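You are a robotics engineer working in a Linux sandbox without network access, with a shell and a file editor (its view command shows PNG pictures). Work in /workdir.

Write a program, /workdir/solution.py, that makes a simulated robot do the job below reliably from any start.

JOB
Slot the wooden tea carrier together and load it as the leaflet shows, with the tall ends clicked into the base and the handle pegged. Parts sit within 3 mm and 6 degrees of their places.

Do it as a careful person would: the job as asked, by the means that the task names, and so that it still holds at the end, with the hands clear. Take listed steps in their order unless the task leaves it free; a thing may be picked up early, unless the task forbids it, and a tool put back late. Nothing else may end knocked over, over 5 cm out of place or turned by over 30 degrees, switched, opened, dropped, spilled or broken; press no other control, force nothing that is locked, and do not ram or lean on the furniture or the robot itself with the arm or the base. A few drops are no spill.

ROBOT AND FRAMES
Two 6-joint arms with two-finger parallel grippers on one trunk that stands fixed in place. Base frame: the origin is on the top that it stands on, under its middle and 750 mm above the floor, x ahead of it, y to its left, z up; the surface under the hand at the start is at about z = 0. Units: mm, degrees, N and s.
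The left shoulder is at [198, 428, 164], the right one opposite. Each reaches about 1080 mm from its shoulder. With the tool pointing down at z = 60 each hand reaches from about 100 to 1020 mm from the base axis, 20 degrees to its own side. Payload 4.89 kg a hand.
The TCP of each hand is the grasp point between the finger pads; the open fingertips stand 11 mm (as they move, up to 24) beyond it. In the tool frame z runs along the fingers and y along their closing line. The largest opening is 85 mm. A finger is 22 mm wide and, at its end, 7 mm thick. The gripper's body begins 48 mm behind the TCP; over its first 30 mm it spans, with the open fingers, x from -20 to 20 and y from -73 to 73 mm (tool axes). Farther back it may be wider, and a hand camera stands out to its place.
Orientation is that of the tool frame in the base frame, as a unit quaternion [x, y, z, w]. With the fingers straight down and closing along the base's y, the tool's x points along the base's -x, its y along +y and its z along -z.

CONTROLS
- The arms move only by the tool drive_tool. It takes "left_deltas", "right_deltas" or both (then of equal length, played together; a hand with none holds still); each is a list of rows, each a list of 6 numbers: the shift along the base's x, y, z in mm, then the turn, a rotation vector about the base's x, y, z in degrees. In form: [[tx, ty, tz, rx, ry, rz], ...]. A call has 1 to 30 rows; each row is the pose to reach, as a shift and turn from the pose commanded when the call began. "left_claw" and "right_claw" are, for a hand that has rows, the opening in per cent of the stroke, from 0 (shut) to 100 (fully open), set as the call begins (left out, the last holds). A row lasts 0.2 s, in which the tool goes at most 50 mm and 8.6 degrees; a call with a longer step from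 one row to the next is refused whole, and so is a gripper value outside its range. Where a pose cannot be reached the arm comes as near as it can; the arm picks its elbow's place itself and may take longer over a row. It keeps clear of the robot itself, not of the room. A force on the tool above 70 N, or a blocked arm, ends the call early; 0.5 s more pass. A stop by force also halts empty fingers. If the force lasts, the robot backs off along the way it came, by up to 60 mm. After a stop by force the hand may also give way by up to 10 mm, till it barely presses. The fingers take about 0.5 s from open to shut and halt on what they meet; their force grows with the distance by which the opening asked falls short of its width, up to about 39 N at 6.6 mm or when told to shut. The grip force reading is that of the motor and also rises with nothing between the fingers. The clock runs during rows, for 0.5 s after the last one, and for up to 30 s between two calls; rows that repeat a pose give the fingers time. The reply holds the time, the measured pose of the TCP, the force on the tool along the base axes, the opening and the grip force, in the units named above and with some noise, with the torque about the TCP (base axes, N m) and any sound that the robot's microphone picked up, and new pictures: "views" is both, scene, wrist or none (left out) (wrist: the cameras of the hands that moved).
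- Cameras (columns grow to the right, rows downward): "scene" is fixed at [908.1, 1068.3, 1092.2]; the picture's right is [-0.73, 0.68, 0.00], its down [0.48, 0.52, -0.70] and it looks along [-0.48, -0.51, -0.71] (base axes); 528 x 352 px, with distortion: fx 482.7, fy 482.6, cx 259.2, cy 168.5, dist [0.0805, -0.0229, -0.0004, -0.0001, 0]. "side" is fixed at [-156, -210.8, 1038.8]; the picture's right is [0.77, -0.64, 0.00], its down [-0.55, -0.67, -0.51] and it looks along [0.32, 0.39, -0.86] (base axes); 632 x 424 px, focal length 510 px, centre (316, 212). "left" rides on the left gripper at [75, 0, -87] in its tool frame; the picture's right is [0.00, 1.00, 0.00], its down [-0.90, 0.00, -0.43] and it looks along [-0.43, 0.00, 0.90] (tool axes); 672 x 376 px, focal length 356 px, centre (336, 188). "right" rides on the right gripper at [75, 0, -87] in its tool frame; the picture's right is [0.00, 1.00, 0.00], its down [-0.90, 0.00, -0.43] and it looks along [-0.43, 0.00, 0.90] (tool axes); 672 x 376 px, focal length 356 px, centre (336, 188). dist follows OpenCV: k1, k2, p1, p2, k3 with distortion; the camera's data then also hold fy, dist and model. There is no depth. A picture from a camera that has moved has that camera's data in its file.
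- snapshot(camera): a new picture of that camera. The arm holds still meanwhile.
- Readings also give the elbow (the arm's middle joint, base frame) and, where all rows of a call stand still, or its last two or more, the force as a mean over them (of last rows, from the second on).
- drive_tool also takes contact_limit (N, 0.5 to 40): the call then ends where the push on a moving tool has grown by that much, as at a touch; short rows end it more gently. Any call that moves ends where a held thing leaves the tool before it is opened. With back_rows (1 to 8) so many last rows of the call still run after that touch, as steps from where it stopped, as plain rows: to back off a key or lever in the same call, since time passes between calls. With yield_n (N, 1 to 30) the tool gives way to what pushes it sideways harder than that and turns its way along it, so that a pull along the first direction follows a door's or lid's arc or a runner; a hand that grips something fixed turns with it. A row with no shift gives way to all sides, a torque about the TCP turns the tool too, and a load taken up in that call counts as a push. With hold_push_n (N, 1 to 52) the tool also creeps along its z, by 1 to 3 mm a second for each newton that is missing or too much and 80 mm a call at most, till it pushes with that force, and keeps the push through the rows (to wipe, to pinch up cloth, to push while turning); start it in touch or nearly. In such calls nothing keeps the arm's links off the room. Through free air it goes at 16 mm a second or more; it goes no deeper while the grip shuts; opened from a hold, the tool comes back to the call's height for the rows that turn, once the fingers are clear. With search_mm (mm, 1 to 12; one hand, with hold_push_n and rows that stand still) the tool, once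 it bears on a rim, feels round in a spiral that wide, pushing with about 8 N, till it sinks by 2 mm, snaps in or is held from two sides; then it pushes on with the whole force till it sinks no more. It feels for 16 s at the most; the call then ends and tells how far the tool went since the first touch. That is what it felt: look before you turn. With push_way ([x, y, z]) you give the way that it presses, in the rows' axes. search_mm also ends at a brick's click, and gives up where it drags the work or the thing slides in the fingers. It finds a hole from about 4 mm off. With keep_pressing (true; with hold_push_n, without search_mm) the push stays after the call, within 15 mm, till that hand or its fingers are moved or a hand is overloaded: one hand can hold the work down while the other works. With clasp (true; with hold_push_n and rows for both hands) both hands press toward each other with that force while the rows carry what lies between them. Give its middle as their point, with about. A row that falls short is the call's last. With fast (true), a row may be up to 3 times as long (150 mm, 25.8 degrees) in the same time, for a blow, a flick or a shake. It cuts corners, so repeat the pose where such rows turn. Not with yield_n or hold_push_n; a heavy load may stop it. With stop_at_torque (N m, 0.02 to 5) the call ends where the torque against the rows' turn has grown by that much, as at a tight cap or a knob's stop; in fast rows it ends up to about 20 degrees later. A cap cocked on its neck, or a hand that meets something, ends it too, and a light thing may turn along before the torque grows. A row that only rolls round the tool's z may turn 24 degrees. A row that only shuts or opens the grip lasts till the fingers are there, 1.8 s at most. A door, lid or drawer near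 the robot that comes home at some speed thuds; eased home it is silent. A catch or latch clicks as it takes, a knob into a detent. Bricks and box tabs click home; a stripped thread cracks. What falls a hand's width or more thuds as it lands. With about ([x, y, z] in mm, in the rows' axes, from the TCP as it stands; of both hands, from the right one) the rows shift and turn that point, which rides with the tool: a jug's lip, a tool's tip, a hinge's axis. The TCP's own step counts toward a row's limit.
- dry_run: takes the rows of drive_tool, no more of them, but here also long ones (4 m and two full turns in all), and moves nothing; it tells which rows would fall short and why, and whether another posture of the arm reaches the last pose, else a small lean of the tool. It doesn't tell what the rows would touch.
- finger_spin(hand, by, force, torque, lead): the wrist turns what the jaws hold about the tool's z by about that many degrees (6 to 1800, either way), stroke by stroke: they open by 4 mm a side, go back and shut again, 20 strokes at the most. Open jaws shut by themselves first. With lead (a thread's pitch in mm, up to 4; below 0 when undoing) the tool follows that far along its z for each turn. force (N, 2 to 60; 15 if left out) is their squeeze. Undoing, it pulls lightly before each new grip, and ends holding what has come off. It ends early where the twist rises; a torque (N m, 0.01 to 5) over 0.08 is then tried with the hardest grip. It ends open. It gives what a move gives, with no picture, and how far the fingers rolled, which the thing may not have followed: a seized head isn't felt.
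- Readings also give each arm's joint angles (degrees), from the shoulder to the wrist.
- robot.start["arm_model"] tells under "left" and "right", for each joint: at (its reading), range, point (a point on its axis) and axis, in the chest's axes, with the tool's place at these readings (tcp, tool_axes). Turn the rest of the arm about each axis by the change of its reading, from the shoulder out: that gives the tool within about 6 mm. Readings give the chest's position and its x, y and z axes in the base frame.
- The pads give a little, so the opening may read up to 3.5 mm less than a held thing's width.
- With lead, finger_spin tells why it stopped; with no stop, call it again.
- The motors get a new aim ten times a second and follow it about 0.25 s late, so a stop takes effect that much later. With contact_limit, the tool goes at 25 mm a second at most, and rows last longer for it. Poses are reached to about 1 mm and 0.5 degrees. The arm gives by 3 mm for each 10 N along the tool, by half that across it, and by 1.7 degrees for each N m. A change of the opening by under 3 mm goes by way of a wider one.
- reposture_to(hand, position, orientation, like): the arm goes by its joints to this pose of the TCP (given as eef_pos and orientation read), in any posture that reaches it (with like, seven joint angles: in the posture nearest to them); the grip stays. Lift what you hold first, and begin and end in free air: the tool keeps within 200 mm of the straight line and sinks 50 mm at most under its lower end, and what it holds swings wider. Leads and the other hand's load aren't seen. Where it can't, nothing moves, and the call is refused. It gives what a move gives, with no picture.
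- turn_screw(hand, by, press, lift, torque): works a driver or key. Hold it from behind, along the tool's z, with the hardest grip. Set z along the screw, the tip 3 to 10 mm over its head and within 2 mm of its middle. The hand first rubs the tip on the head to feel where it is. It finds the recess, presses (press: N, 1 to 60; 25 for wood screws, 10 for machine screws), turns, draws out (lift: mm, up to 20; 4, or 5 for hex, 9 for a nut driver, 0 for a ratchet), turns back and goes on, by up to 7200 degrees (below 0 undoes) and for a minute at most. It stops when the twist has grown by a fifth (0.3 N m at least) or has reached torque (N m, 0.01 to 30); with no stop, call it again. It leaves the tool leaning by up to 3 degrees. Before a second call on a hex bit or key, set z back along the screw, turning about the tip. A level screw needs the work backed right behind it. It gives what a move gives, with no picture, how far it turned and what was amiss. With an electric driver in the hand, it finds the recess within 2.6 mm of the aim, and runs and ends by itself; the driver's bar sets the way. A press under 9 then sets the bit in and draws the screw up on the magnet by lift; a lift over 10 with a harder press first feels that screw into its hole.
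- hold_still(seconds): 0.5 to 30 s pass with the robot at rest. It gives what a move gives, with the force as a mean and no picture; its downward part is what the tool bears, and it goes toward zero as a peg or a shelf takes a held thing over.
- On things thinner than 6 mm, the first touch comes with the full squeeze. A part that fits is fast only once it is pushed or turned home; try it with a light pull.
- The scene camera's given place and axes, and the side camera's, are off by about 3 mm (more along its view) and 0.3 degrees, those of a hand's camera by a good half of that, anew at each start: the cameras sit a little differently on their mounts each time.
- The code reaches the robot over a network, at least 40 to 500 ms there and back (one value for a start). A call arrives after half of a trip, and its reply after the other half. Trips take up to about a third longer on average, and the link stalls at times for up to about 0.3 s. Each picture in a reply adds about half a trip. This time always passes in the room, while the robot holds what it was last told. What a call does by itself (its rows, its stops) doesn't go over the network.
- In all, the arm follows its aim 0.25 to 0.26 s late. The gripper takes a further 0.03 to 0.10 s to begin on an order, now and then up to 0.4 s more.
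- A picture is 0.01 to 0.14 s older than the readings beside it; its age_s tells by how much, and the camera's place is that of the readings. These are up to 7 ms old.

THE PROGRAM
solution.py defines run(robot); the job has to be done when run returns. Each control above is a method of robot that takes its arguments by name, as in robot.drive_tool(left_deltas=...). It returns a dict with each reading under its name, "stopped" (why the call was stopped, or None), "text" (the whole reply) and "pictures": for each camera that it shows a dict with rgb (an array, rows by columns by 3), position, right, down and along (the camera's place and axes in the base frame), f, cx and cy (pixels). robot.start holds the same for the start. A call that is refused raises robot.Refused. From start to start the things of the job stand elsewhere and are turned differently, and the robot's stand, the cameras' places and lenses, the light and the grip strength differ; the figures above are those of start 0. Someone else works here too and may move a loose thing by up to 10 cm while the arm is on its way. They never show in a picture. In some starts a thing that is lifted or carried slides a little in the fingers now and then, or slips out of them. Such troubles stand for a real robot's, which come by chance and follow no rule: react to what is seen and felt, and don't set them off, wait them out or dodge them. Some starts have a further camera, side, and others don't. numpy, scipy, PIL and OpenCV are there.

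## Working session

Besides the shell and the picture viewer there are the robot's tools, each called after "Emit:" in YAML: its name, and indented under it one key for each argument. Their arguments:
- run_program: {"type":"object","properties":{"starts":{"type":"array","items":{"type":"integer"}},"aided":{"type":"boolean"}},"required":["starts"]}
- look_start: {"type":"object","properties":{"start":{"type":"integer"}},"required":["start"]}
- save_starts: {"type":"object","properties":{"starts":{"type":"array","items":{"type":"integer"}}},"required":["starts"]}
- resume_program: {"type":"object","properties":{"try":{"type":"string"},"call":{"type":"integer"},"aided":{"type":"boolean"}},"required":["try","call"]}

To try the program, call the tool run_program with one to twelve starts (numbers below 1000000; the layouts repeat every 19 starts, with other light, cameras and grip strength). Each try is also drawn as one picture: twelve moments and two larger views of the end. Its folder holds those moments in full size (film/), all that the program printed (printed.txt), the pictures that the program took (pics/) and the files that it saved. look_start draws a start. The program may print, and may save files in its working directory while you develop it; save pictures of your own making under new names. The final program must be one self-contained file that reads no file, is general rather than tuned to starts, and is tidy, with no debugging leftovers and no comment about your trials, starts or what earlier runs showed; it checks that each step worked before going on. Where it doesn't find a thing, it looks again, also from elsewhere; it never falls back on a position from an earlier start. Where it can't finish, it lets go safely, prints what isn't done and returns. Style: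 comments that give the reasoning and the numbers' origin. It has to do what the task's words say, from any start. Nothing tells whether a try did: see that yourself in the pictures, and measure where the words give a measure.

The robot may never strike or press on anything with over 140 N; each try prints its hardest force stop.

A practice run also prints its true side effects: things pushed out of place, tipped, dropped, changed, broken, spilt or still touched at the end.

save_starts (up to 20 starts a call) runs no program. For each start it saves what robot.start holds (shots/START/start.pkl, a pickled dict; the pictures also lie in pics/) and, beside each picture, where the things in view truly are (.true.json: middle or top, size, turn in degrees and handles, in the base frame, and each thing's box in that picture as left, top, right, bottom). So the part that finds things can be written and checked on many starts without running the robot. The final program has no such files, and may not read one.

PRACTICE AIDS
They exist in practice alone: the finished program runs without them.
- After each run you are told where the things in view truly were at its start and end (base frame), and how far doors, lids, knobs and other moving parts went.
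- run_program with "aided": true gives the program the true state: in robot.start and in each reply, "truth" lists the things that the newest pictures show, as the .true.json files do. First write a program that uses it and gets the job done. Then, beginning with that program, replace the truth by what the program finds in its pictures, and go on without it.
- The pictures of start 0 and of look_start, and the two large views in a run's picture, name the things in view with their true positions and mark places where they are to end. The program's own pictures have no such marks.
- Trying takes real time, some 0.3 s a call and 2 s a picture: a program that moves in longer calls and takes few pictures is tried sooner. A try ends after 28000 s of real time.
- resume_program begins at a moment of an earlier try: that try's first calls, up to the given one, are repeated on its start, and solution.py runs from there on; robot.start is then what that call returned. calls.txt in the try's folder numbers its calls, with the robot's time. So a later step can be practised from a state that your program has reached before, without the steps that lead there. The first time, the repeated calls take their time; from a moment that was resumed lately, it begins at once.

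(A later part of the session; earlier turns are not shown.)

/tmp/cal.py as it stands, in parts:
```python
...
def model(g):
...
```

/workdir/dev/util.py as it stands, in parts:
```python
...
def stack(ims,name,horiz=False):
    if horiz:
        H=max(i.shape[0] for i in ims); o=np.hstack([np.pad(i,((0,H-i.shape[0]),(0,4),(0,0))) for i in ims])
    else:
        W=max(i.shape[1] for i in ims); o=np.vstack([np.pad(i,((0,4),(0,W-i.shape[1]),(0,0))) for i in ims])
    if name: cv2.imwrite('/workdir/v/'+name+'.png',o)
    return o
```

View /workdir/v/a.png

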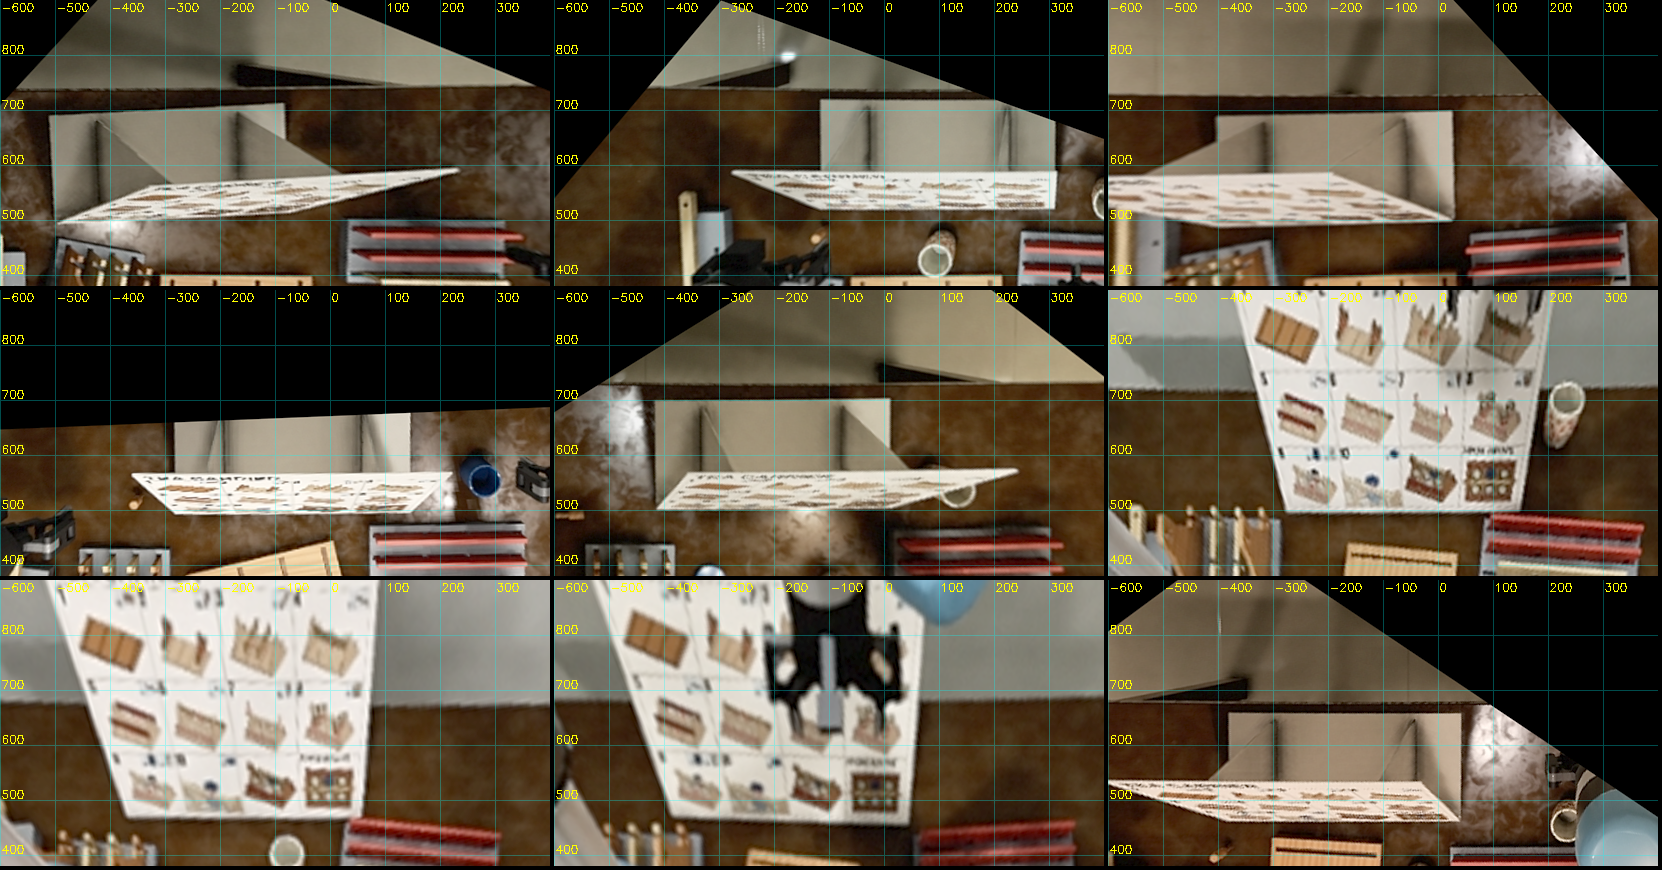

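```bash
cd /workdir
mkdir -p src; cat > src/a_geometry.py <<'EOF'
"""Slots the wooden tea carrier together and loads it, in the leaflet's order.

The hand cameras find the parts and fit their edge models. Each grasp and path is chosen with
a model of both arms and of what stands on the table. Joints are made by feel, because their
play (0.4 mm a side) is finer than the arms' steps, and each is checked before the next one.
Units: mm, degrees, N. A pose is a 4 x 4 matrix in the base frame unless it is named otherwise.
"""
import itertools

import cv2
import numpy as np
from scipy import ndimage
from scipy.spatial import cKDTree
from scipy.spatial.transform import Rotation

X, Y, Z = np.eye(3)


class Trouble(Exception):
    """A step did not work out; the text says what was seen or felt."""


# ---------------------------------------------------------------------------------------------
# Poses
# ---------------------------------------------------------------------------------------------

def pose(x=0.0, y=0.0, z=0.0, yaw=0.0, pitch=0.0, roll=0.0):
    T = np.eye(4)
    T[:3, :3] = Rotation.from_euler("ZYX", [yaw, pitch, roll], degrees=True).as_matrix()
    T[:3, 3] = x, y, z
    return T


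def inv(T):
    out = np.eye(4)
    out[:3, :3] = T[:3, :3].T
    out[:3, 3] = -T[:3, :3].T @ T[:3, 3]
    return out


def apply(T, points):
    return np.asarray(points, float) @ T[:3, :3].T + T[:3, 3]


def twist(step):
    """The pose for a shift and a rotation vector, six numbers."""
    T = np.eye(4)
    T[:3, :3] = Rotation.from_rotvec(step[3:], degrees=True).as_matrix()
    T[:3, 3] = step[:3]
    return T


def untwist(T):
    return np.r_[T[:3, 3], Rotation.from_matrix(T[:3, :3]).as_rotvec(degrees=True)]


def moved(T, shift):
    out = T.copy()
    out[:3, 3] += shift
    return out


def delta(start, end):
    """The shift and turn in base axes from one pose to another: a row of drive_tool."""
    turn = Rotation.from_matrix(end[:3, :3] @ start[:3, :3].T)
    return np.r_[end[:3, 3] - start[:3, 3], turn.as_rotvec(degrees=True)]


def between(start, end, share):
    step = delta(start, end) * share
    T = twist(step)
    T[:3, :3] = T[:3, :3] @ start[:3, :3]
    T[:3, 3] += start[:3, 3]
    return T


def norm(v):
    return np.linalg.norm(v, axis=-1)


def unit(v):
    return v / np.maximum(norm(v), 1e-9)[..., None]


def yaw_of(T):
    return np.degrees(np.arctan2(T[1, 0], T[0, 0]))


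def tilt_of(T):
    return np.degrees(np.arccos(np.clip(T[2, 2], -1, 1)))


def wrap(angle, period=360):
    return (angle + period / 2) % period - period / 2


def beads(start, end, spacing):
    """Evenly spaced points from start to end, both included."""
    start, end = np.array(start, float), np.array(end, float)
    return np.linspace(start, end, max(2, int(np.ceil(norm(end - start) / spacing)) + 1))


FINGERS_DOWN = pose(pitch=180)  # the tool's z down and its camera on the side of -x


def tool_at(x, y, z, yaw=0.0, lean=0.0):
    """A tool pose. A lean above 0 points the fingers away from the camera's side."""
    return pose(x, y, z, yaw, -lean) @ FINGERS_DOWN


# ---------------------------------------------------------------------------------------------
# Shapes: solids to keep clear of, balls for when they are carried, and edges to look for
# ---------------------------------------------------------------------------------------------

def lift_outline(points, axis, level):
    """Points of a flat outline in space; the outline's axes are the two other than `axis`."""
    return np.insert(np.asarray(points, float), axis, level, axis=1)


def outward_normals(outline):
    sides = np.roll(outline, -1, 0) - outline
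    area = np.sum(outline[:, 0] * sides[:, 1] - outline[:, 1] * sides[:, 0])
    return unit(np.c_[sides[:, 1], -sides[:, 0]]) * np.sign(area)


class Solid:
    """A convex outline drawn out along one axis from low to high."""

    def __init__(self, outline, axis, low, high):
        outline = np.array(outline, float)
        sides = outward_normals(outline)
        self.normals = np.vstack([lift_outline(sides, axis, 0), np.eye(3)[axis], -np.eye(3)[axis]])
        self.offsets = np.r_[np.sum(sides * outline, 1), high, -low]
        self.corners = np.vstack([lift_outline(outline, axis, level) for level in (low, high)])

    def distance(self, points):
        heights = points @ self.normals.T - self.offsets
        side, cap = heights[..., :-2].max(-1), heights[..., -2:].max(-1)
        outside = np.hypot(np.maximum(side, 0), np.maximum(cap, 0))
        return outside + np.minimum(np.maximum(side, cap), 0)

    def hides(self, eye, points, grow):
        """Whether the solid, grown all round, stands between the eye and each point."""
        room = self.offsets + grow - self.normals @ eye
        rate = (points - eye) @ self.normals.T
        rate[np.abs(rate) < 1e-9] = 1e-9
        reach = room / rate
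        enter = np.where(rate < 0, reach, 0).max(1)
        leave = np.where(rate > 0, reach, 1).min(1)
        return np.maximum(enter, 0) < np.minimum(leave, 1)


def block(x0, x1, y0, y1, z0, z1):
    return Solid([(x0, y0), (x1, y0), (x1, y1), (x0, y1)], 2, z0, z1)


def drum(radius, z0, z1):
    angles = np.radians(np.arange(0, 360, 22.5))
    return Solid(radius * np.c_[np.cos(angles), np.sin(angles)], 2, z0, z1)


def mirrored(half):
    """An outline that is symmetric about its second axis, from its right half."""
    return list(half) + [(-a, b) for a, b in reversed(half)]


def outline_edges(outline, axis, low, high, hole=False):
    """Edges of a drawn-out outline as (start, end, one face's normal, the other's)."""
    outline = np.array(outline, float)
    sides = lift_outline(outward_normals(outline), axis, 0) * (-1 if hole else 1)
    lower, upper = (lift_outline(outline, axis, level) for level in (low, high))
    cap, edges = np.eye(3)[axis], []
    for i in range(len(outline)):
        j = (i + 1) % len(outline)
        edges += [(lower[i], lower[j], sides[i], -cap), (upper[i], upper[j], sides[i], cap)]
        if sides[i] @ sides[j] < 0.8:
            edges.append((lower[j], upper[j], sides[i], sides[j]))
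    return edges


class Shape:
    """A thing's form in its own frame, whose origin is the middle of its foot.

    edges are straight; rings are (x, radius, z, +1 for an outer or -1 for an inner rim, +1 if
    the flat face looks up); walls are (radius, z, radius, z) of turned surfaces, which show
    only their contour.
    """

    def __init__(self, name, solids, balls=(), edges=(), rings=(), walls=(), pitch=4.0):
        self.name, self.solids, self.walls = name, solids, walls
        self.balls = np.array(balls, float).reshape(-1, 4)
        corners = np.vstack([solid.corners for solid in solids])
        self.low, self.high = corners.min(0), corners.max(0)
        self.middle, self.radius = (self.low + self.high) / 2, norm(self.high - self.low) / 2
        self.round = len(walls) > 0
        rows = []  # point, tangent, two normals, number of the edge
        for number, (start, end, first, second) in enumerate(edges):
            start, end = np.array(start, float), np.array(end, float)
            length = norm(end - start)
            along = (end - start) / length
            if length >= 5:  # shorter edges drown in the blur of their corners
                spacing = pitch if length > 20 else 1.5
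                rows += [np.r_[point, along, first, second, number]
                         for point in beads(start + 2 * along, end - 2 * along, spacing)]
        for number, (x, radius, z, outer, up) in enumerate(rings, len(edges)):
            for a in np.linspace(0, 2 * np.pi, int(np.clip(2.5 * radius, 20, 56)), False):
                out = np.array([np.cos(a), np.sin(a), 0])
                rows.append(np.r_[radius * out + (x, 0, z), np.cross(Z, out), outer * out, up * Z,
                                  number])
        self.samples = np.array(rows).reshape(-1, 13)

    def distance(self, points):
        return np.min([solid.distance(points) for solid in self.solids], 0)

    def edges_seen_from(self, eye):
        """Points, tangents and edge numbers of the edges that face the eye (own frame)."""
        s = self.samples
        sight = unit(eye - s[:, :3])
        s = s[np.maximum(np.sum(sight * s[:, 6:9], 1), np.sum(sight * s[:, 9:12], 1)) > 0.05]
        parts = [s[:, [0, 1, 2, 3, 4, 5, 12]]]
        away, heading = max(norm(eye[:2]), 1e-6), np.arctan2(eye[1], eye[0])
        for number, (r0, z0, r1, z1) in enumerate(self.walls):
            # The contour lies where the wall's normal is square to the line of sight.
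            slope = (r1 - r0) / (z1 - z0)
            cosine = (r0 + slope * (eye[2] - z0)) / away
            for side in (-1, 1) if abs(cosine) < 0.95 else ():
                a = heading + side * np.arccos(cosine)
                ends = [np.array([r * np.cos(a), r * np.sin(a), z]) for r, z in ((r0, z0), (r1, z1))]
                points = beads(*ends, 2.5)
                tail = np.r_[unit(ends[1] - ends[0]), -3 * number - side - 2]
                parts.append(np.c_[points, np.tile(tail, (len(points), 1))])
        s = np.vstack(parts)
        return s[:, :3], s[:, 3:6], s[:, 6]


def balls_along(path, radius, spacing):
    return [(*point, radius) for start, end in zip(path, path[1:])
            for point in beads(start, end, spacing)]


# The kit's sizes, measured on hand-camera pictures redrawn on a millimetre grid.
BASE_TOP, GROOVE_FLOOR = 18.0, 8.0
END_GROOVE, CROSS_GROOVE, RAIL_NOTCH = 114.0, 38.0, 74.0  # from the carrier's middle
WINDOW = 115.0     # the middle of a tall end's 20 x 16 window above its foot
PEG_HOLE = 130.0   # from the bar's middle
PEG_SHAFT = 24.0   # the length of a peg below its head
RACK_FLOOR, BAR_REST = 5.0, 24.0  # where boards stand in their racks and the bar lies on its own


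def notched(level, depth, places):
    """Outline points, toward -x, of 9 mm notches with 2.5 mm chamfers; depth < 0 cuts down."""
    lip = np.sign(depth) * 2.5
    return [(x + dx, level + dz) for x in sorted(places, reverse=True) for dx, dz in (
        (7, 0), (4.5, lip), (4.5, depth), (-4.5, depth), (-4.5, lip), (-7, 0))]


def board(name, outline, pieces, holes=()):
    """An 8 mm board along x. The solid pieces are convex and leave the notches filled."""
    edges = outline_edges(outline, 1, -4, 4)
    for hole in holes:
        edges += outline_edges(hole, 1, -4, 4, hole=True)
    balls = []
    for piece in pieces:
        piece = np.array(piece, float)
        inner = lift_outline(piece - 4 * np.sign(piece - piece.mean(0)), 1, 0)
        balls += balls_along([*inner, inner[0]], 4.5, 14)
    return Shape(name, [Solid(piece, 1, -4, 4) for piece in pieces], balls, edges)


def plain_board(name, half, height, top=(), bottom=()):
    outline = ([(half, 0), (half, height)] + notched(height, -21, top)
               + [(-half, height), (-half, 0)] + notched(0, 21.5, bottom)[::-1])
    return board(name, outline, [mirrored([(half, 0), (half, height)])])


def tall_end():
    neck = [(25, 100), (22.5, 125), (19.5, 131), (13, 134)]
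    outline = mirrored([(90, 0), (90, 52)] + notched(52, -21, [RAIL_NOTCH]) + [(55, 52)] + neck)
    pieces = [mirrored([(90, 0), (90, 52)]), mirrored([(55, 52), (25, 100)]), mirrored(neck)]
    return board("tall end", outline, pieces, [mirrored([(10, WINDOW - 8), (10, WINDOW + 8)])])


def grooved_base():
    def top_edges(x, half_x, half_y, hole):
        outline = [(x + a * half_x, b * half_y) for a, b in ((-1, -1), (1, -1), (1, 1), (-1, 1))]
        edges = outline_edges(outline, 2, 0, BASE_TOP, hole)
        return [edge for edge in edges if min(edge[0][2], edge[1][2]) > 0]

    edges = top_edges(0, 134, 98, False)
    for x in (-END_GROOVE, -CROSS_GROOVE, CROSS_GROOVE, END_GROOVE):
        edges += top_edges(x, 4.5, 90.6, True)
    rim = [(x, y, 10) for x, y in ((-125, -89), (125, -89), (125, 89), (-125, 89), (-125, -89))]
    return Shape("base", [block(-134, 134, -98, 98, 0, BASE_TOP)], balls_along(rim, 9.5, 12), edges)


def handle_bar():
    outline = mirrored([(146, -9), (149, -6), (149, 6), (146, 9)])
    edges = outline_edges(outline, 2, 0, 14)
    edges = [edge for edge in edges if max(abs(edge[0][0]), abs(edge[1][0])) < 149]
    for end in (-1, 1):  # the tips are chamfered by 3 mm all round
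        edges += [((149 * end, -6, z), (149 * end, 6, z), end * X, up * Z)
                  for z, up in ((11, 1), (3, -1))]
        edges += [((149 * end, 6 * side, 3), (149 * end, 6 * side, 11), end * X, side * Y)
                  for side in (-1, 1)]
    return Shape("handle bar", [block(-146, 146, -9, 9, 0, 14)],
                 balls_along([(-141, 0, 7), (141, 0, 7)], 9, 12), edges,
                 rings=[(x, 4.4, 14, -1, 1) for x in (-PEG_HOLE, PEG_HOLE)])


def rack(name, half_x, half_y, height):
    outline = mirrored([(half_x, -half_y), (half_x, half_y)])
    edges = [edge for edge in outline_edges(outline, 2, 0, height) if edge[3][2] > 0]
    return Shape(name, [block(-half_x, half_x, -half_y, half_y, 0, height)], edges=edges)


def leaflet():
    """420 x 300 mm, leaning back at 60 degrees over a foot 200 deep; origin under its lower edge."""
    corners = [(0, -210, 2), (0, 210, 2), (150, 210, 262), (150, -210, 262)]
    face = np.array([-0.866, 0, 0.5])
    edges = [(corners[i - 1], corners[i], face, face) for i in range(4)]
    return Shape("leaflet", [Solid([(0, 0), (200, 0), (152, 262), (149, 262)], 1, -210, 210)],
                 edges=edges, pitch=8)


def turned(name, steps, rings, walls):
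    """A round thing; steps are (radius, z0, z1) of the drums that make it up."""
    balls = []
    for radius, z0, z1 in steps:
        small = min(radius, 6.0, (z1 - z0) / 2)
        count = 1 if small == radius else int(np.ceil(radius / 2))
        for a in np.linspace(0, 2 * np.pi, count, False):
            foot = (radius - small) * np.array([np.cos(a), np.sin(a), 0])
            balls += balls_along([foot + (z0 + small) * Z, foot + (z1 - small) * Z], small, 16)
    return Shape(name, [drum(*step) for step in steps], balls,
                 rings=[(0, *ring) for ring in rings], walls=walls)


BASE, TALL_END, BAR, LEAFLET = grooved_base(), tall_end(), handle_bar(), leaflet()
CROSS = plain_board("cross board", 90, 52, top=(-RAIL_NOTCH, 0, RAIL_NOTCH))
CENTRE = plain_board("centre board", 108, 42, bottom=(-CROSS_GROOVE, CROSS_GROOVE))
RAIL = plain_board("side rail", 128, 42,
                   bottom=(-END_GROOVE, -CROSS_GROOVE, CROSS_GROOVE, END_GROOVE))
END_RACK, RAIL_RACK = rack("end rack", 97, 76, 18), rack("rail rack", 135, 56, 18)
BAR_RACK = rack("bar rack", 110, 36, BAR_REST)
PEG = turned("peg", [(4, 0, PEG_SHAFT), (7.5, PEG_SHAFT, 50)],
             [(7.2, 49.5, 1, 1), (7.4, PEG_SHAFT, 1, -1)], [(7.5, 26, 7.5, 47), (4, 4, 4, 22)])
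CUP = turned("cup", [(22, 0, 20), (25.5, 20, 40), (27.5, 40, 68)],
             [(27.5, 68, 1, 1), (24.3, 68, -1, 1)], [(22.5, 4, 27.3, 40), (27.5, 44, 27.5, 65)])
POT = turned("sugar pot", [(27, 0, 58)],
             [(27, 58, 1, 1), (23.5, 58, -1, 1), (26.5, 1.5, 1, -1)], [(27, 5, 27, 55)])
CREAMER = turned("creamer", [(26.5, 0, 45), (21.5, 45, 74)],
                 [(21.5, 74, 1, 1)], [(25.5, 8, 26.5, 28)])
LID = turned("lid", [(27, 0, 10), (7.5, 10, 27)],
             [(27, 8, 1, 1), (7.3, 26, 1, 1)], [(7.5, 15, 7.5, 24)])

# The camera mast between the arms: foot, bracket and pole.
MAST = Shape("mast", [drum(56, 0, 75), block(-120, 80, -34, 34, 70, 112),
                      Solid([(-21, 100), (15, 100), (-210, 1050), (-246, 1050)], 1, -18, 18)])


class Thing:
    """Something on the table, in a hand or in the carrier, and where it is believed to be."""

    def __init__(self, shape, at):
        self.shape, self.pose = shape, at
        self.name = shape.name

    @property
    def middle(self):
        return apply(self.pose, self.shape.middle)
EOF
cat > src/b_arms.py <<'EOF'


# ---------------------------------------------------------------------------------------------
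# The arms: kinematics and room
# ---------------------------------------------------------------------------------------------

OPEN = 85.0  # the full stroke


def fingertip(gap):
    """How far the tips stand beyond the TCP: the pads swing on 57 mm links, from 24 to 11."""
    return 24 - 54.6 * (1 - np.sqrt(1 - ((gap / 2 - 5.2) / 57.15) ** 2))


def linkage(gap):
    """(y, z) in the tool frame of one finger's root, outer pivot and knuckle."""
    tip = fingertip(gap)
    knuckle = np.interp(gap, (0, 30, OPEN), (56, 61, 65)), -np.interp(gap, (0, 30, OPEN), (63, 72, 86))
    return (gap / 2 + 8, tip - 42), (gap / 2 + 26, tip - 50), knuckle


def hand_balls(gap):
    """The gripper with its camera as balls in the tool frame, from its silhouettes."""
    tip, (root, pivot, knuckle) = fingertip(gap), linkage(gap)
    balls = [(0, y, z, 20) for y, z in ((-7, -68), (7, -68), (-22, -80), (22, -80))]
    balls += [(25 * np.cos(a), 25 * np.sin(a), -111, 15) for a in np.arange(8) * np.pi / 4]
    balls += [(0, 0, -135, 40), (81, 0, -97, 20), (60, 0, -108, 10), (46, 0, -115, 10),
              (-39, 0, -95, 19), (-39, 0, -108, 19)]
    for side in (-1, 1):
        for x in (-7.5, 0, 7.5):
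            y = side * (gap / 2 + 3.6)
            balls += balls_along([(x, y, tip - 3.6), (x, y, tip - 33)], 3.6, 8)
        for x in (-1, 1):
            y = side * (gap / 2 + 9)
            balls += balls_along([(4 * x, y, tip - 11), (4 * x, y, tip - 34)], 4.7, 8)
            path = [(8.5 * x, side * y, z) for y, z in ((18, -66), root, pivot, knuckle)]
            balls += balls_along(path, 8.5, 14)
    return np.array(balls, float)


def hand_shape(gap):
    """The gripper as solids in the tool frame, for what it hides."""
    tip, (root, pivot, knuckle) = fingertip(gap), linkage(gap)
    solids = [block(-20, 20, -28, 28, -100, -48), drum(38, -200, -97)]
    for side in (-1, 1):
        def piece(points, half):
            points = np.array(points, np.float32) * np.float32([side, 1])
            return Solid(cv2.convexHull(points)[:, 0], 0, -half, half)

        inner = gap / 2
        solids += [piece([(inner, tip), (inner + 7, tip), (inner, tip - 38), (inner + 7, tip - 38)], 11),
                   piece([(inner + y, tip - z) for y in (7, 14) for z in (5, 45)], 8),
                   piece([np.add(point, (y, z)) for point in ((18, -66), root, pivot, knuckle)
                          for y in (-7, 7) for z in (-7, 7)], 18)]
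    return Shape("hand", solids)


class Arm:
    """One arm: its joints, its gripper and what that holds."""

    def __init__(self, name, model, chest):
        self.name, self.side = name, 1 if name == "right" else -1
        points = np.array(model["point"]) + chest
        self.hub = np.round(points[0])  # on the first axis, level with the shoulder
        across = unit(points[1] - points[0])
        self.offsets = (points[[1, 3, 5]] - points[0]) @ across  # upper arm, forearm, wrist
        self.upper = np.sqrt(norm(points[3] - points[1]) ** 2 - np.diff(self.offsets)[0] ** 2)
        self.fore = norm(points[4] - points[3])
        tcp, fingers = np.array(model["tcp"]) + chest, np.array(model["tool_axes"][2])
        self.tool_length = (tcp - points[5]) @ fingers
        self.wrist = norm(tcp - self.tool_length * fingers - points[5])
        # Limits with 4 degrees to spare, and away from the stretched elbow and the straight
        # wrist, where small tool moves need large joint moves.
        self.limits = np.delete(np.array(model["range"]), 2, 0) + (4, -4)
        self.limits[2, 0], self.limits[4] = 18, (25, 155)
        self.q, self.tool, self.gap = np.zeros(6), np.eye(4), OPEN
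        self.held, self.grip = None, None  # a thing, and its pose in the tool frame
        self.eye = np.eye(4)               # the true camera in the frame of the reported one

    def frames(self, q):
        """The joints' places, the shoulder's side and the tool's poses for rows of angles."""
        a = np.radians(np.atleast_2d(q)).T[:, :, None]
        ahead = np.cos(a[0]) * X + self.side * np.sin(a[0]) * Y
        across = self.side * np.cross(Z, ahead)

        def toward(angle):
            return np.sin(angle) * ahead + np.cos(angle) * Z

        elbow = self.hub + self.upper * toward(a[1])
        wrist1 = elbow + self.fore * toward(a[1] + a[2])
        link = toward(a[1] + a[2] - a[3] + np.pi / 2)
        wrist2 = wrist1 + self.offsets[2] * across
        wrist3 = wrist2 + self.wrist * link
        z = np.sin(a[4]) * toward(a[1] + a[2] - a[3] + np.pi) + np.cos(a[4]) * across
        x = -np.cos(a[5]) * link - self.side * np.sin(a[5]) * np.cross(z, link)
        tools = np.tile(np.eye(4), (len(x), 1, 1))
        tools[:, :3] = np.stack([x, np.cross(z, x), z, wrist3 + self.tool_length * z], 2)
        return (elbow, wrist1, wrist2, wrist3, link, ahead, across), tools

    def tools(self, q):
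        return self.frames(q)[1]

    def solve(self, tools):
        """Joint angles in the elbow-up posture for tool poses; NaN where there are none."""
        tools = np.asarray(tools).reshape(-1, 4, 4)
        x, z = tools[:, :3, 0], tools[:, :3, 2]
        w = tools[:, :3, 3] - self.tool_length * z - self.hub
        with np.errstate(invalid="ignore", divide="ignore"):
            share = self.offsets[2] / norm(w[:, :2])
            share[share > 0.85] = np.nan  # the first joint would have to race here
            heading = np.arctan2(w[:, 1], w[:, 0]) - self.side * np.arcsin(share)
            ahead = np.c_[np.cos(heading), np.sin(heading), 0 * heading]
            bend = np.arccos(np.sum(z * self.side * np.cross(Z, ahead), 1))
            pitch = np.arctan2(-np.sum(z * ahead, 1), -z[:, 2])
            link = np.cos(pitch)[:, None] * ahead - np.sin(pitch)[:, None] * Z
            w = w - self.wrist * link
            out, up = np.sum(w * ahead, 1), w[:, 2]
            elbow = np.arccos((out ** 2 + up ** 2 - self.upper ** 2 - self.fore ** 2)
                              / (2 * self.upper * self.fore))
            shoulder = np.arctan2(out, up) - np.arctan2(self.fore * np.sin(elbow),
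                                                        self.upper + self.fore * np.cos(elbow))
            roll = np.arctan2(-self.side * np.sum(x * np.cross(z, link), 1), -np.sum(x * link, 1))
            q = np.degrees(np.c_[self.side * heading, shoulder, elbow, shoulder + elbow - pitch,
                                 bend, roll])
            q[:, 0] = wrap(q[:, 0])
            q[~np.all((q > self.limits[:, 0]) & (q < self.limits[:, 1]), 1)] = np.nan
        return q

    def link_balls(self, q):
        """Balls of the column, upper arm, forearm and wrist for rows of angles, and the tools.

        The radii are those of the housings and tubes as the scene camera shows them.
        """
        (elbow, wrist1, wrist2, wrist3, link, ahead, across), tools = self.frames(q)
        hub, z = self.hub + 0 * elbow, tools[:, :3, 2]
        outer, inner = self.offsets[0] * across, self.offsets[1] * across

        def row(start, end, radius, count):
            centres = np.linspace(start, end, count, axis=1)
            return np.concatenate([centres, np.full((len(centres), count, 1), radius)], 2)

        cap = [row(hub + outer + 46 * across + 38 * (np.cos(a) * ahead + np.sin(a) * Z),
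                   hub, 22, 1) for a in np.arange(8) * np.pi / 4]
        groups = ([row(hub * (1, 1, 0), hub * (1, 1, 0), 77, 1),
                   row(hub * (1, 1, 0.3), hub + 10 * Z, 64, 5)],
                  [row(hub + 0.5 * outer, hub + outer, 62, 3), *cap,
                   row(hub + outer, elbow + outer, 50, 13),
                   row(elbow + 1.1 * outer, elbow + inner, 63, 5)],
                  [row(elbow + inner, wrist1 + inner, 42, 13)],
                  [row(wrist1 - 8 * across, wrist2, 43, 6), row(wrist2 - 14 * link, wrist3, 43, 5),
                   row(wrist3 - 14 * z, wrist3 + 80 * z, 43, 5)])
        return [np.concatenate(group, 1) for group in groups], tools

    def carried_balls(self, tools, gap, load=None):
        """Balls of the gripper and of its load, (shape, pose in the tool frame), at tool poses."""
        def place(balls):
            centres = balls[:, :3] @ tools[:, :3, :3].transpose(0, 2, 1) + tools[:, None, :3, 3]
            return np.concatenate([centres, np.tile(balls[:, 3:], (len(tools), 1, 1))], 2)

        held = np.zeros((0, 4))
        if load:
            held = np.c_[apply(load[1], load[0].balls[:, :3]), load[0].balls[:, 3]]
        return place(hand_balls(gap)), place(held)

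    @property
    def load(self):
        return (self.held.shape, self.grip) if self.held else None

    def all_balls(self, q):
        links, tools = self.link_balls(q)
        return np.concatenate([*links, *self.carried_balls(tools, self.gap, self.load)], 1)[0]


def gaps_between(first, second):
    """The least gap, for each configuration, between two sets of balls."""
    if not first.shape[-2] or not second.shape[-2]:
        return np.full(len(first), np.inf)
    a, b = first[..., :3], second[..., :3]
    squares = (np.sum(a * a, -1)[..., None] + np.sum(b * b, -1)[..., None, :]
               - 2 * a @ np.swapaxes(b, -1, -2))
    gaps = np.sqrt(np.maximum(squares, 0)) - first[..., 3:] - second[..., None, :, 3]
    return gaps.min((-1, -2))


def gaps_to(things, balls, enough=60.0):
    """The least gap, for each configuration, from balls to things; exact up to `enough`."""
    gaps = np.full(balls.shape[:2], enough)
    for thing in things:
        near = norm(balls[..., :3] - thing.middle) - balls[..., 3] < thing.shape.radius + enough
        if near.any():
            found = thing.shape.distance(apply(inv(thing.pose), balls[near][:, :3]))
            gaps[near] = np.minimum(gaps[near], found - balls[near][:, 3])
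    return gaps.min(1, initial=enough)
EOF
cat > /tmp/a.py <<'EOF'
import sys; sys.path.insert(0,'/workdir/dev')
exec(open('/workdir/src/a_geometry.py').read()+open('/workdir/src/b_arms.py').read())
import util, pickle
ims=[]
for i in (0,12,6,8):
    d=util.load(f'/workdir/shots/{i}/start.pkl'); p=d['pictures']['scene']
    im=cv2.resize(np.ascontiguousarray(p['rgb'][:,:,::-1]),None,fx=1.6,fy=1.6,interpolation=cv2.INTER_CUBIC); im=(255*(im/255.)**.6).astype(np.uint8)
    for h in ('left','right'):
        a=Arm(h,d['arm_model'][h],np.array(d['chest position']))
        q=np.delete(d[h+'_joint angles'],2); T=a.tools(q)[0]
        pm,Rm=util.pose(d,h); Tm=np.eye(4); Tm[:3,:3]=Rm; Tm[:3,3]=pm
        print(h,a.hub,a.offsets,a.upper,a.fore,a.wrist,a.tool_length,delta(T,Tm),a.solve(Tm)[0]-q)
        B=a.all_balls(q); v=B[:,:3]-p['position']; z=v@p['along']; xy=np.c_[v@p['right'],v@p['down']]/z[:,None]; r2=(xy**2).sum(1)
        xy*=(1+p['dist'][0]*r2+p['dist'][1]*r2**2)[:,None]; uv=(xy*p['f']+[p['cx'],p['cy']])*1.6
        m=np.zeros(im.shape[:2],np.uint8)
        for u,zz,r in zip(uv,z,B[:,3]):
            if zz>50: cv2.circle(m,(int(u[0]),int(u[1])),int(round(r*p['f']*1.6/zz)),1,-1)
        im[cv2.morphologyEx(m,cv2.MORPH_GRADIENT,np.ones((2,2)))>0]=(0,255,0)
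    ims.append(im)
util.stack([util.stack(ims[:2],None,True),util.stack(ims[2:],None,True)],'a')
EOF
python3 /tmp/a.py
```

```text
left [ 60. 420. 164.] [138.01   7.03 134.  ] 425.0239512854015 391.9984183641562 100.00634469170892 242.01953000000003 [ 0.47 -0.27  0.05  0.13  0.01 -0.  ] [ 0.07 -0.1   0.1   0.14  0.    0.07]
right [  60. -420.  164.] [137.98   7.07 134.14] 425.07353621474664 392.00950243584657 100.0180688332025 242.1109499999999 [ 0.26 -0.46 -0.35 -0.05 -0.03 -0.1 ] [-0.03 -0.01  0.06  0.05  0.06  0.07]
left [ 60. 420. 164.] [138.01   6.97 134.06] 425.0276459895314 391.9879207322593 99.96239292854084 241.99999999999994 [-0.4   0.01 -0.03 -0.    0.   -0.  ] [-0.06 -0.01  0.01  0.    0.   -0.06]
right [  60. -420.  164.] [138.01   6.99 133.81] 425.08014462294824 391.903636114798 99.98278454515011 242.07734 [ 0.19 -0.24 -0.4  -0.07  0.07  0.  ] [-0.03  0.05 -0.02 -0.07  0.   -0.03]
left [ 60. 420. 164.] [137.97   6.95 134.16] 425.00636316944525 392.01910667721285 100.02105061185968 242.01122 [-0.19  0.48 -0.76  0.01  0.1  -0.  ] [-0.05  0.01  0.08 -0.01  0.   -0.05]
right [  60. -420.  164.] [138.     7.   134.18] 425.0274941439377 392.0473058190809 100.02599904820542 241.9899999999999 [-0.03 -0.53 -0.18 -0.    0.   -0.  ] [-0.05 -0.02  0.05  0.03  0.   -0.05]
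left [ 60. 420. 164.] [137.99   7.06 133.98] 425.0408764110913 392.0138007774727 99.93726658545368 242.09536000000003 [ 0.26 -0.22  0.14 -0.    0.   -0.  ] [ 0.06  0.04 -0.04 -0.    0.    0.06]
right [  60. -420.  164.] [137.97   6.96 133.99] 424.98835434314066 392.02720568858484 99.9738452830277 242.07750000000004 [-0.43  0.17 -0.15 -0.07  0.07  0.  ] [ 0.04  0.04 -0.06 -0.11  0.    0.04]
```

View /workdir/v/a.png

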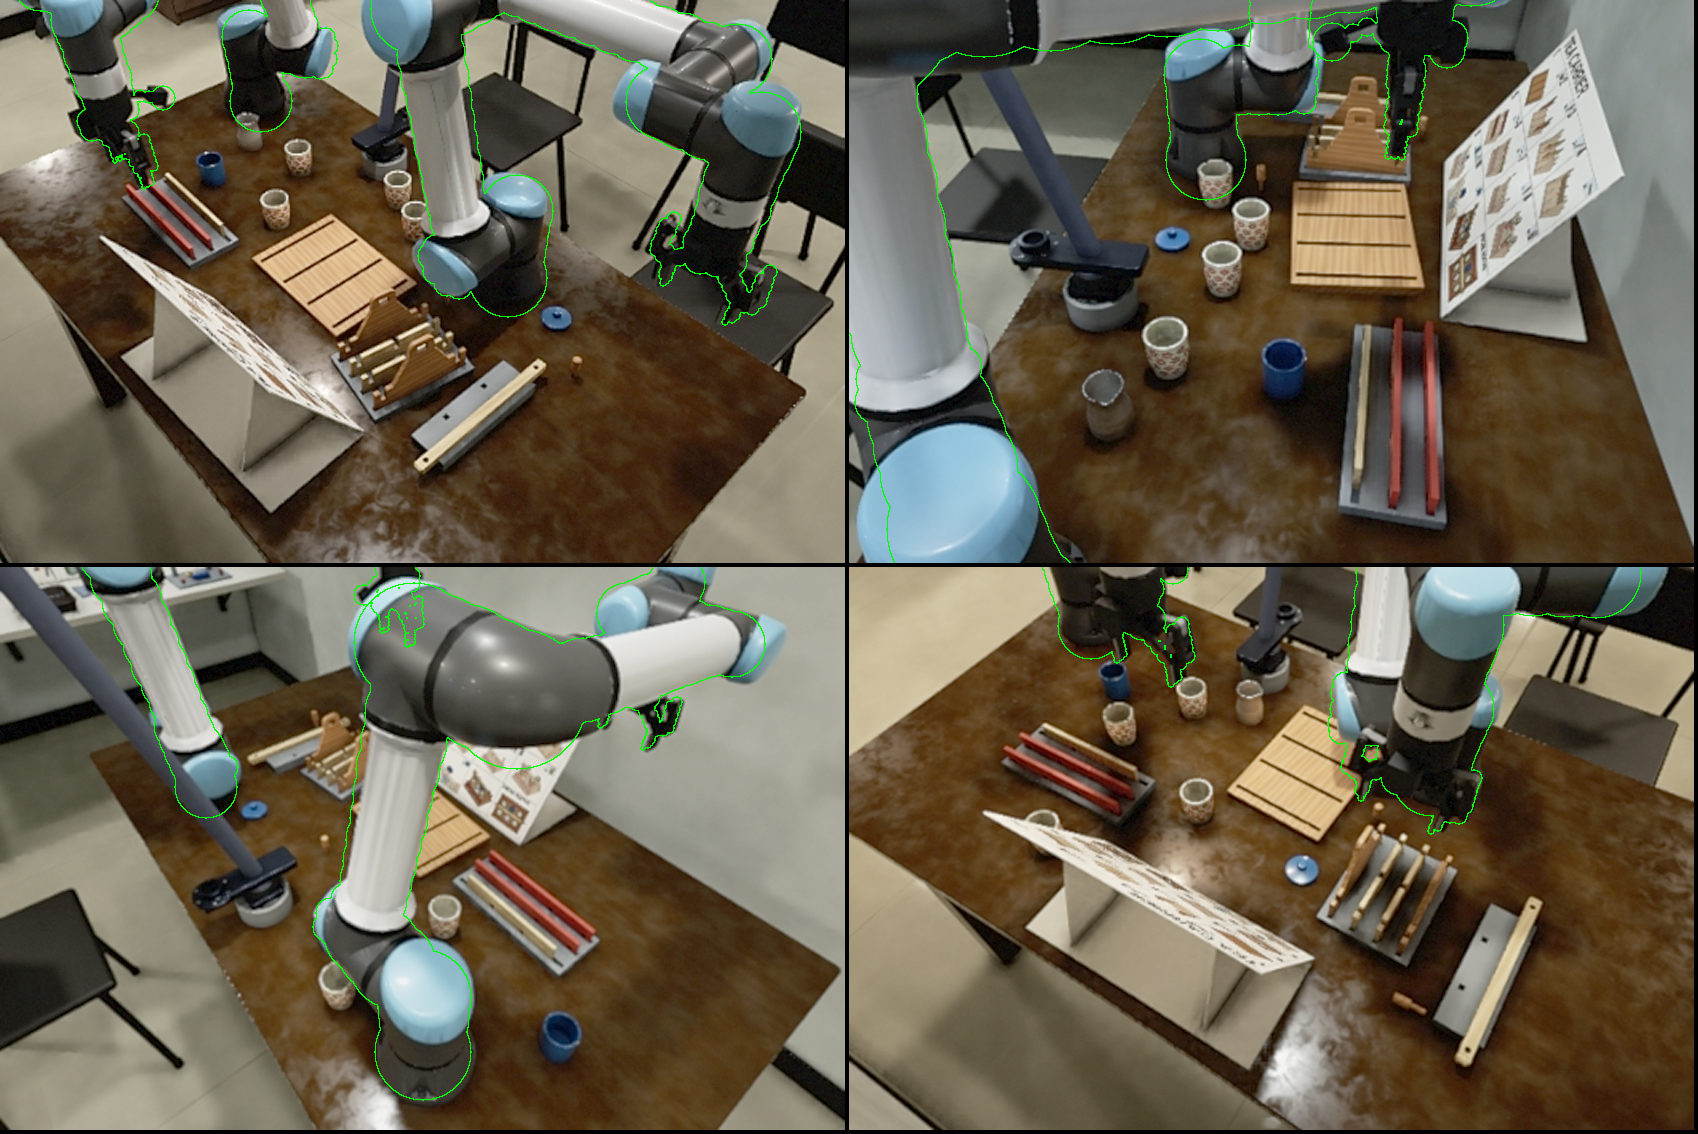

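```bash
cd /workdir; python3 - <<'EOF'
s=open('src/b_arms.py').read()
s=s.replace("""                  [row(elbow + inner, wrist1 + inner, 42, 13)],
                  [row(wrist1 - 8 * across, wrist2, 43, 6), row(wrist2 - 14 * link, wrist3, 43, 5),
                   row(wrist3 - 14 * z, wrist3 + 80 * z, 43, 5)])""","""                  [row(elbow + inner, wrist1 + inner, 42, 13),
                   row(elbow + inner, 0.8 * elbow + 0.2 * wrist1 + inner, 56, 3)],
                  [row(wrist1 - 20 * across, wrist2, 44, 6), row(wrist2 - 22 * link, wrist3, 44, 5),
                   row(wrist3 - 22 * z, wrist3 + 80 * z, 43, 5)])""")
open('src/b_arms.py','w').write(s)
EOF
cat > dev/e5.py <<'EOF'
import pickle
def run(robot):
    d = robot.start
    arms = {h: Arm(h, d['arm_model'][h], np.array(d['chest position'])) for h in ('left', 'right')}
    for h, a in arms.items():
        a.q = np.delete(d[h + '_joint angles'], 2); a.tool = a.tools(a.q)[0]
    mast = [Thing(MAST, np.eye(4))]
    rng = np.random.default_rng(1); out = []
    def parts(a, q):
        o = arms['left' if a.name == 'right' else 'right']
        (col, up, fore, wr), tools = a.link_balls(q); hand, _ = a.carried_balls(tools, 85.)
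        ob = o.all_balls(o.q)
        return dict(hand_col=gaps_between(hand, col), hand_up=gaps_between(hand, up), hand_fore=gaps_between(hand, fore), wr_col=gaps_between(wr, col), wr_up=gaps_between(wr, up), fore_col=gaps_between(fore, col),
                    hand_o=gaps_between(hand, ob), arm_o=gaps_between(np.concatenate([up, fore, wr], 1), ob), hand_m=gaps_to(mast, hand, 200.), arm_m=gaps_to(mast, np.concatenate([up, fore, wr], 1), 200.))
    n = 0
    for trial in range(20000):
        a = arms[('left', 'right')[n % 2]]
        kind = n // 2 % 3
        c = [a.hub, np.zeros(3), np.array([60, -a.hub[1], 0])][kind]
        ang = rng.uniform(-2, 2); r = rng.uniform(90, 260)
        T = tool_at(c[0] + r * np.cos(ang), c[1] + r * np.sin(ang), rng.uniform(40, 150), rng.uniform(-180, 180), rng.choice([0, 0, 20, -20, 45, -45]))
        q = a.solve(T)[0]
        if np.isnan(q[0]) or abs(q[5] - a.q[5]) > 170: continue
        g = {k: v[0] for k, v in parts(a, q).items()}
        if not -10 < min(g.values()) < 55: continue
        hi = a.solve(moved(T, [0, 0, 250]))[0]
        if np.isnan(hi[0]): continue
        Q = np.vstack([np.linspace(a.q, hi, 12)[1:], np.linspace(hi, q, 4)[1:]])
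        G = np.min(list(parts(a, Q).values()), 0)
        if G[:-1].min() < max(G[-1], 15): continue
        rows = [list(map(float, delta(a.tool, t))) for t in a.tools(Q)]
        try: r = robot.dry_run(**{a.name + '_deltas': rows})
        except robot.Refused as e:
            print('refused', e); continue
        k = min(g, key=g.get)
        print(a.name, k, round(g[k]), np.round(T[:3, 3]), '|', r['text'][:200].replace('\n', ' / '))
        if n == 0: print(r)
        n += 1
        if n >= 110: break
    r = robot.snapshot(camera='left'); print(r.keys())
EOF
cat src/a_geometry.py src/b_arms.py dev/e5.py > solution.py
```

```text
(no output)
```

Emit:
run_program:
  starts: [4]
  aided: true

```text
start 4: the program ran to its end; ended at 48 s after 35 calls; force stops 0; side effects: none; picture: runs/006_start4/film.png
truly, at the start (base frame, mm): grooved base middle [326.0, 105.0, 9.0], turned -77.0 degrees; cross board middle [337.0, 386.0, 31.0], turned -91.0 degrees; cross board middle [336.0, 346.0, 31.0], turned -91.0 degrees; centre board middle [380.0, -205.0, 26.0], turned -90.0 degrees; side rail middle [420.0, -205.0, 26.0], turned -90.0 degrees; side rail middle [460.0, -205.0, 26.0], turned -90.0 degrees; handle bar middle [299.0, 561.0, 31.0], turned -8.0 degrees; locking peg middle [526.0, 339.0, 25.0], turned -69.0 degrees; locking peg middle [130.0, 168.0, 25.0], turned -147.0 degrees; flowered tea cup middle [177.0, -163.0, 34.0], turned 167.0 degrees; flowered tea cup middle [89.0, 80.0, 34.0], turned 112.0 degrees; flowered tea cup middle [272.0, -168.0, 34.0], turned 19.0 degrees; flowered tea cup middle [261.0, -402.0, 34.0], turned 49.0 degrees; steel creamer middle [177.0, -312.0, 37.0], turned -79.0 degrees; blue sugar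 pot middle [566.0, -257.0, 29.0], turned 58.0 degrees; blue pot lid middle [15.0, 267.0, 14.0], turned -133.0 degrees
truly, at the end (base frame, mm): grooved base middle [326.0, 105.0, 9.0], turned -77.0 degrees; cross board middle [337.0, 386.0, 31.0], turned -91.0 degrees; cross board middle [336.0, 346.0, 31.0], turned -91.0 degrees; centre board middle [380.0, -205.0, 26.0], turned -90.0 degrees; side rail middle [420.0, -205.0, 26.0], turned -90.0 degrees; side rail middle [460.0, -205.0, 26.0], turned -90.0 degrees; handle bar middle [299.0, 561.0, 31.0], turned -8.0 degrees; locking peg middle [526.0, 339.0, 25.0], turned -69.0 degrees; locking peg middle [130.0, 168.0, 25.0], turned -147.0 degrees; flowered tea cup middle [177.0, -163.0, 34.0], turned 167.0 degrees; flowered tea cup middle [89.0, 80.0, 34.0], turned 112.0 degrees; flowered tea cup middle [272.0, -168.0, 34.0], turned 19.0 degrees; flowered tea cup middle [261.0, -402.0, 34.0], turned 49.0 degrees; steel creamer middle [177.0, -312.0, 37.0], turned -79.0 degrees; blue sugar pot middle [566.0, -257.0, 29.0], turned 58.0 degrees; blue pot lid middle [15.0, 267.0, 14.0], turned -133.0 degrees
ht arm_m 3 [ 19. 120. 134.] | every row is in reach
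left hand_o 22 [ 199. -448.   42.] | left hand would fall short: row 14 (row 14: the arm would meet the robot's body; short by 49.0 mm and 0.0 degrees; no clear posture reaches the last pose from here)
right hand_o 11 [239. 259.  91.] | every row is in reach
left hand_up 23 [287. 398.  58.] | every row is in reach
right hand_up 17 [  46. -632.   89.] | right hand would fall short: row 14 (row 14: the arm would meet the robot's body; short by 11.0 mm and 0.0 degrees; no clear posture reaches the last pose from here; it does with the tool turned by [1
left arm_m 10 [  36. -148.   98.] | left hand would fall short: row 10, 11, 12, 13, 14 (row 10: the arm would meet the other arm; short by 43.0 mm and 3.0 degrees; no clear posture reaches the last pose from here; it does with the tool 
right hand_m 32 [143. -40. 145.] | every row is in reach
left hand_m 22 [ 103. -167.   74.] | left hand would fall short: row 14 (row 14: the arm would meet the other arm; short by 70.0 mm and 0.0 degrees; another posture of the arm reaches the last pose)
right hand_o 21 [248. 307. 122.] | every row is in reach
left hand_up 1 [193. 546. 119.] | left hand would fall short: row 14 (row 14: the arm would meet the robot's body; short by 41.0 mm and 0.0 degrees; no clear posture reaches the last pose from here; it does with the tool turned by [-1
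right hand_up -6 [ 161. -562.  123.] | right hand would fall short: row 14 (row 14: the arm would meet the robot's body; short by 76.0 mm and 0.0 degrees; no clear posture reaches the last pose from here; it does with the tool turned by [1
left hand_m 28 [197.  84.  44.] | every row is in reach
right hand_m 13 [129.  16.  67.] | every row is in reach
left hand_o 26 [ 126. -171.   61.] | every row is in reach
right hand_o 8 [230. 294. 121.] | every row is in reach
left hand_up -8 [196. 307. 104.] | left hand would fall short: row 13, 14 (row 13: the arm would meet the robot's body; short by 15.0 mm and 0.0 degrees; no clear posture reaches the last pose from here; it does with the tool turned by
right hand_up 31 [ 234. -556.  119.] | every row is in reach
left hand_m 54 [ 41. 154. 143.] | left hand would fall short: row 10, 11, 12, 13, 14 (row 10: joint 6 at its end (1 is at the shoulder); short by 8.0 mm and 37.0 degrees; another posture of the arm reaches the last pose)
right hand_m 54 [ 158. -118.   92.] | every row is in reach
dict_keys(['stopped', 'text', 'taken', 'truth', 'pictures'])
```

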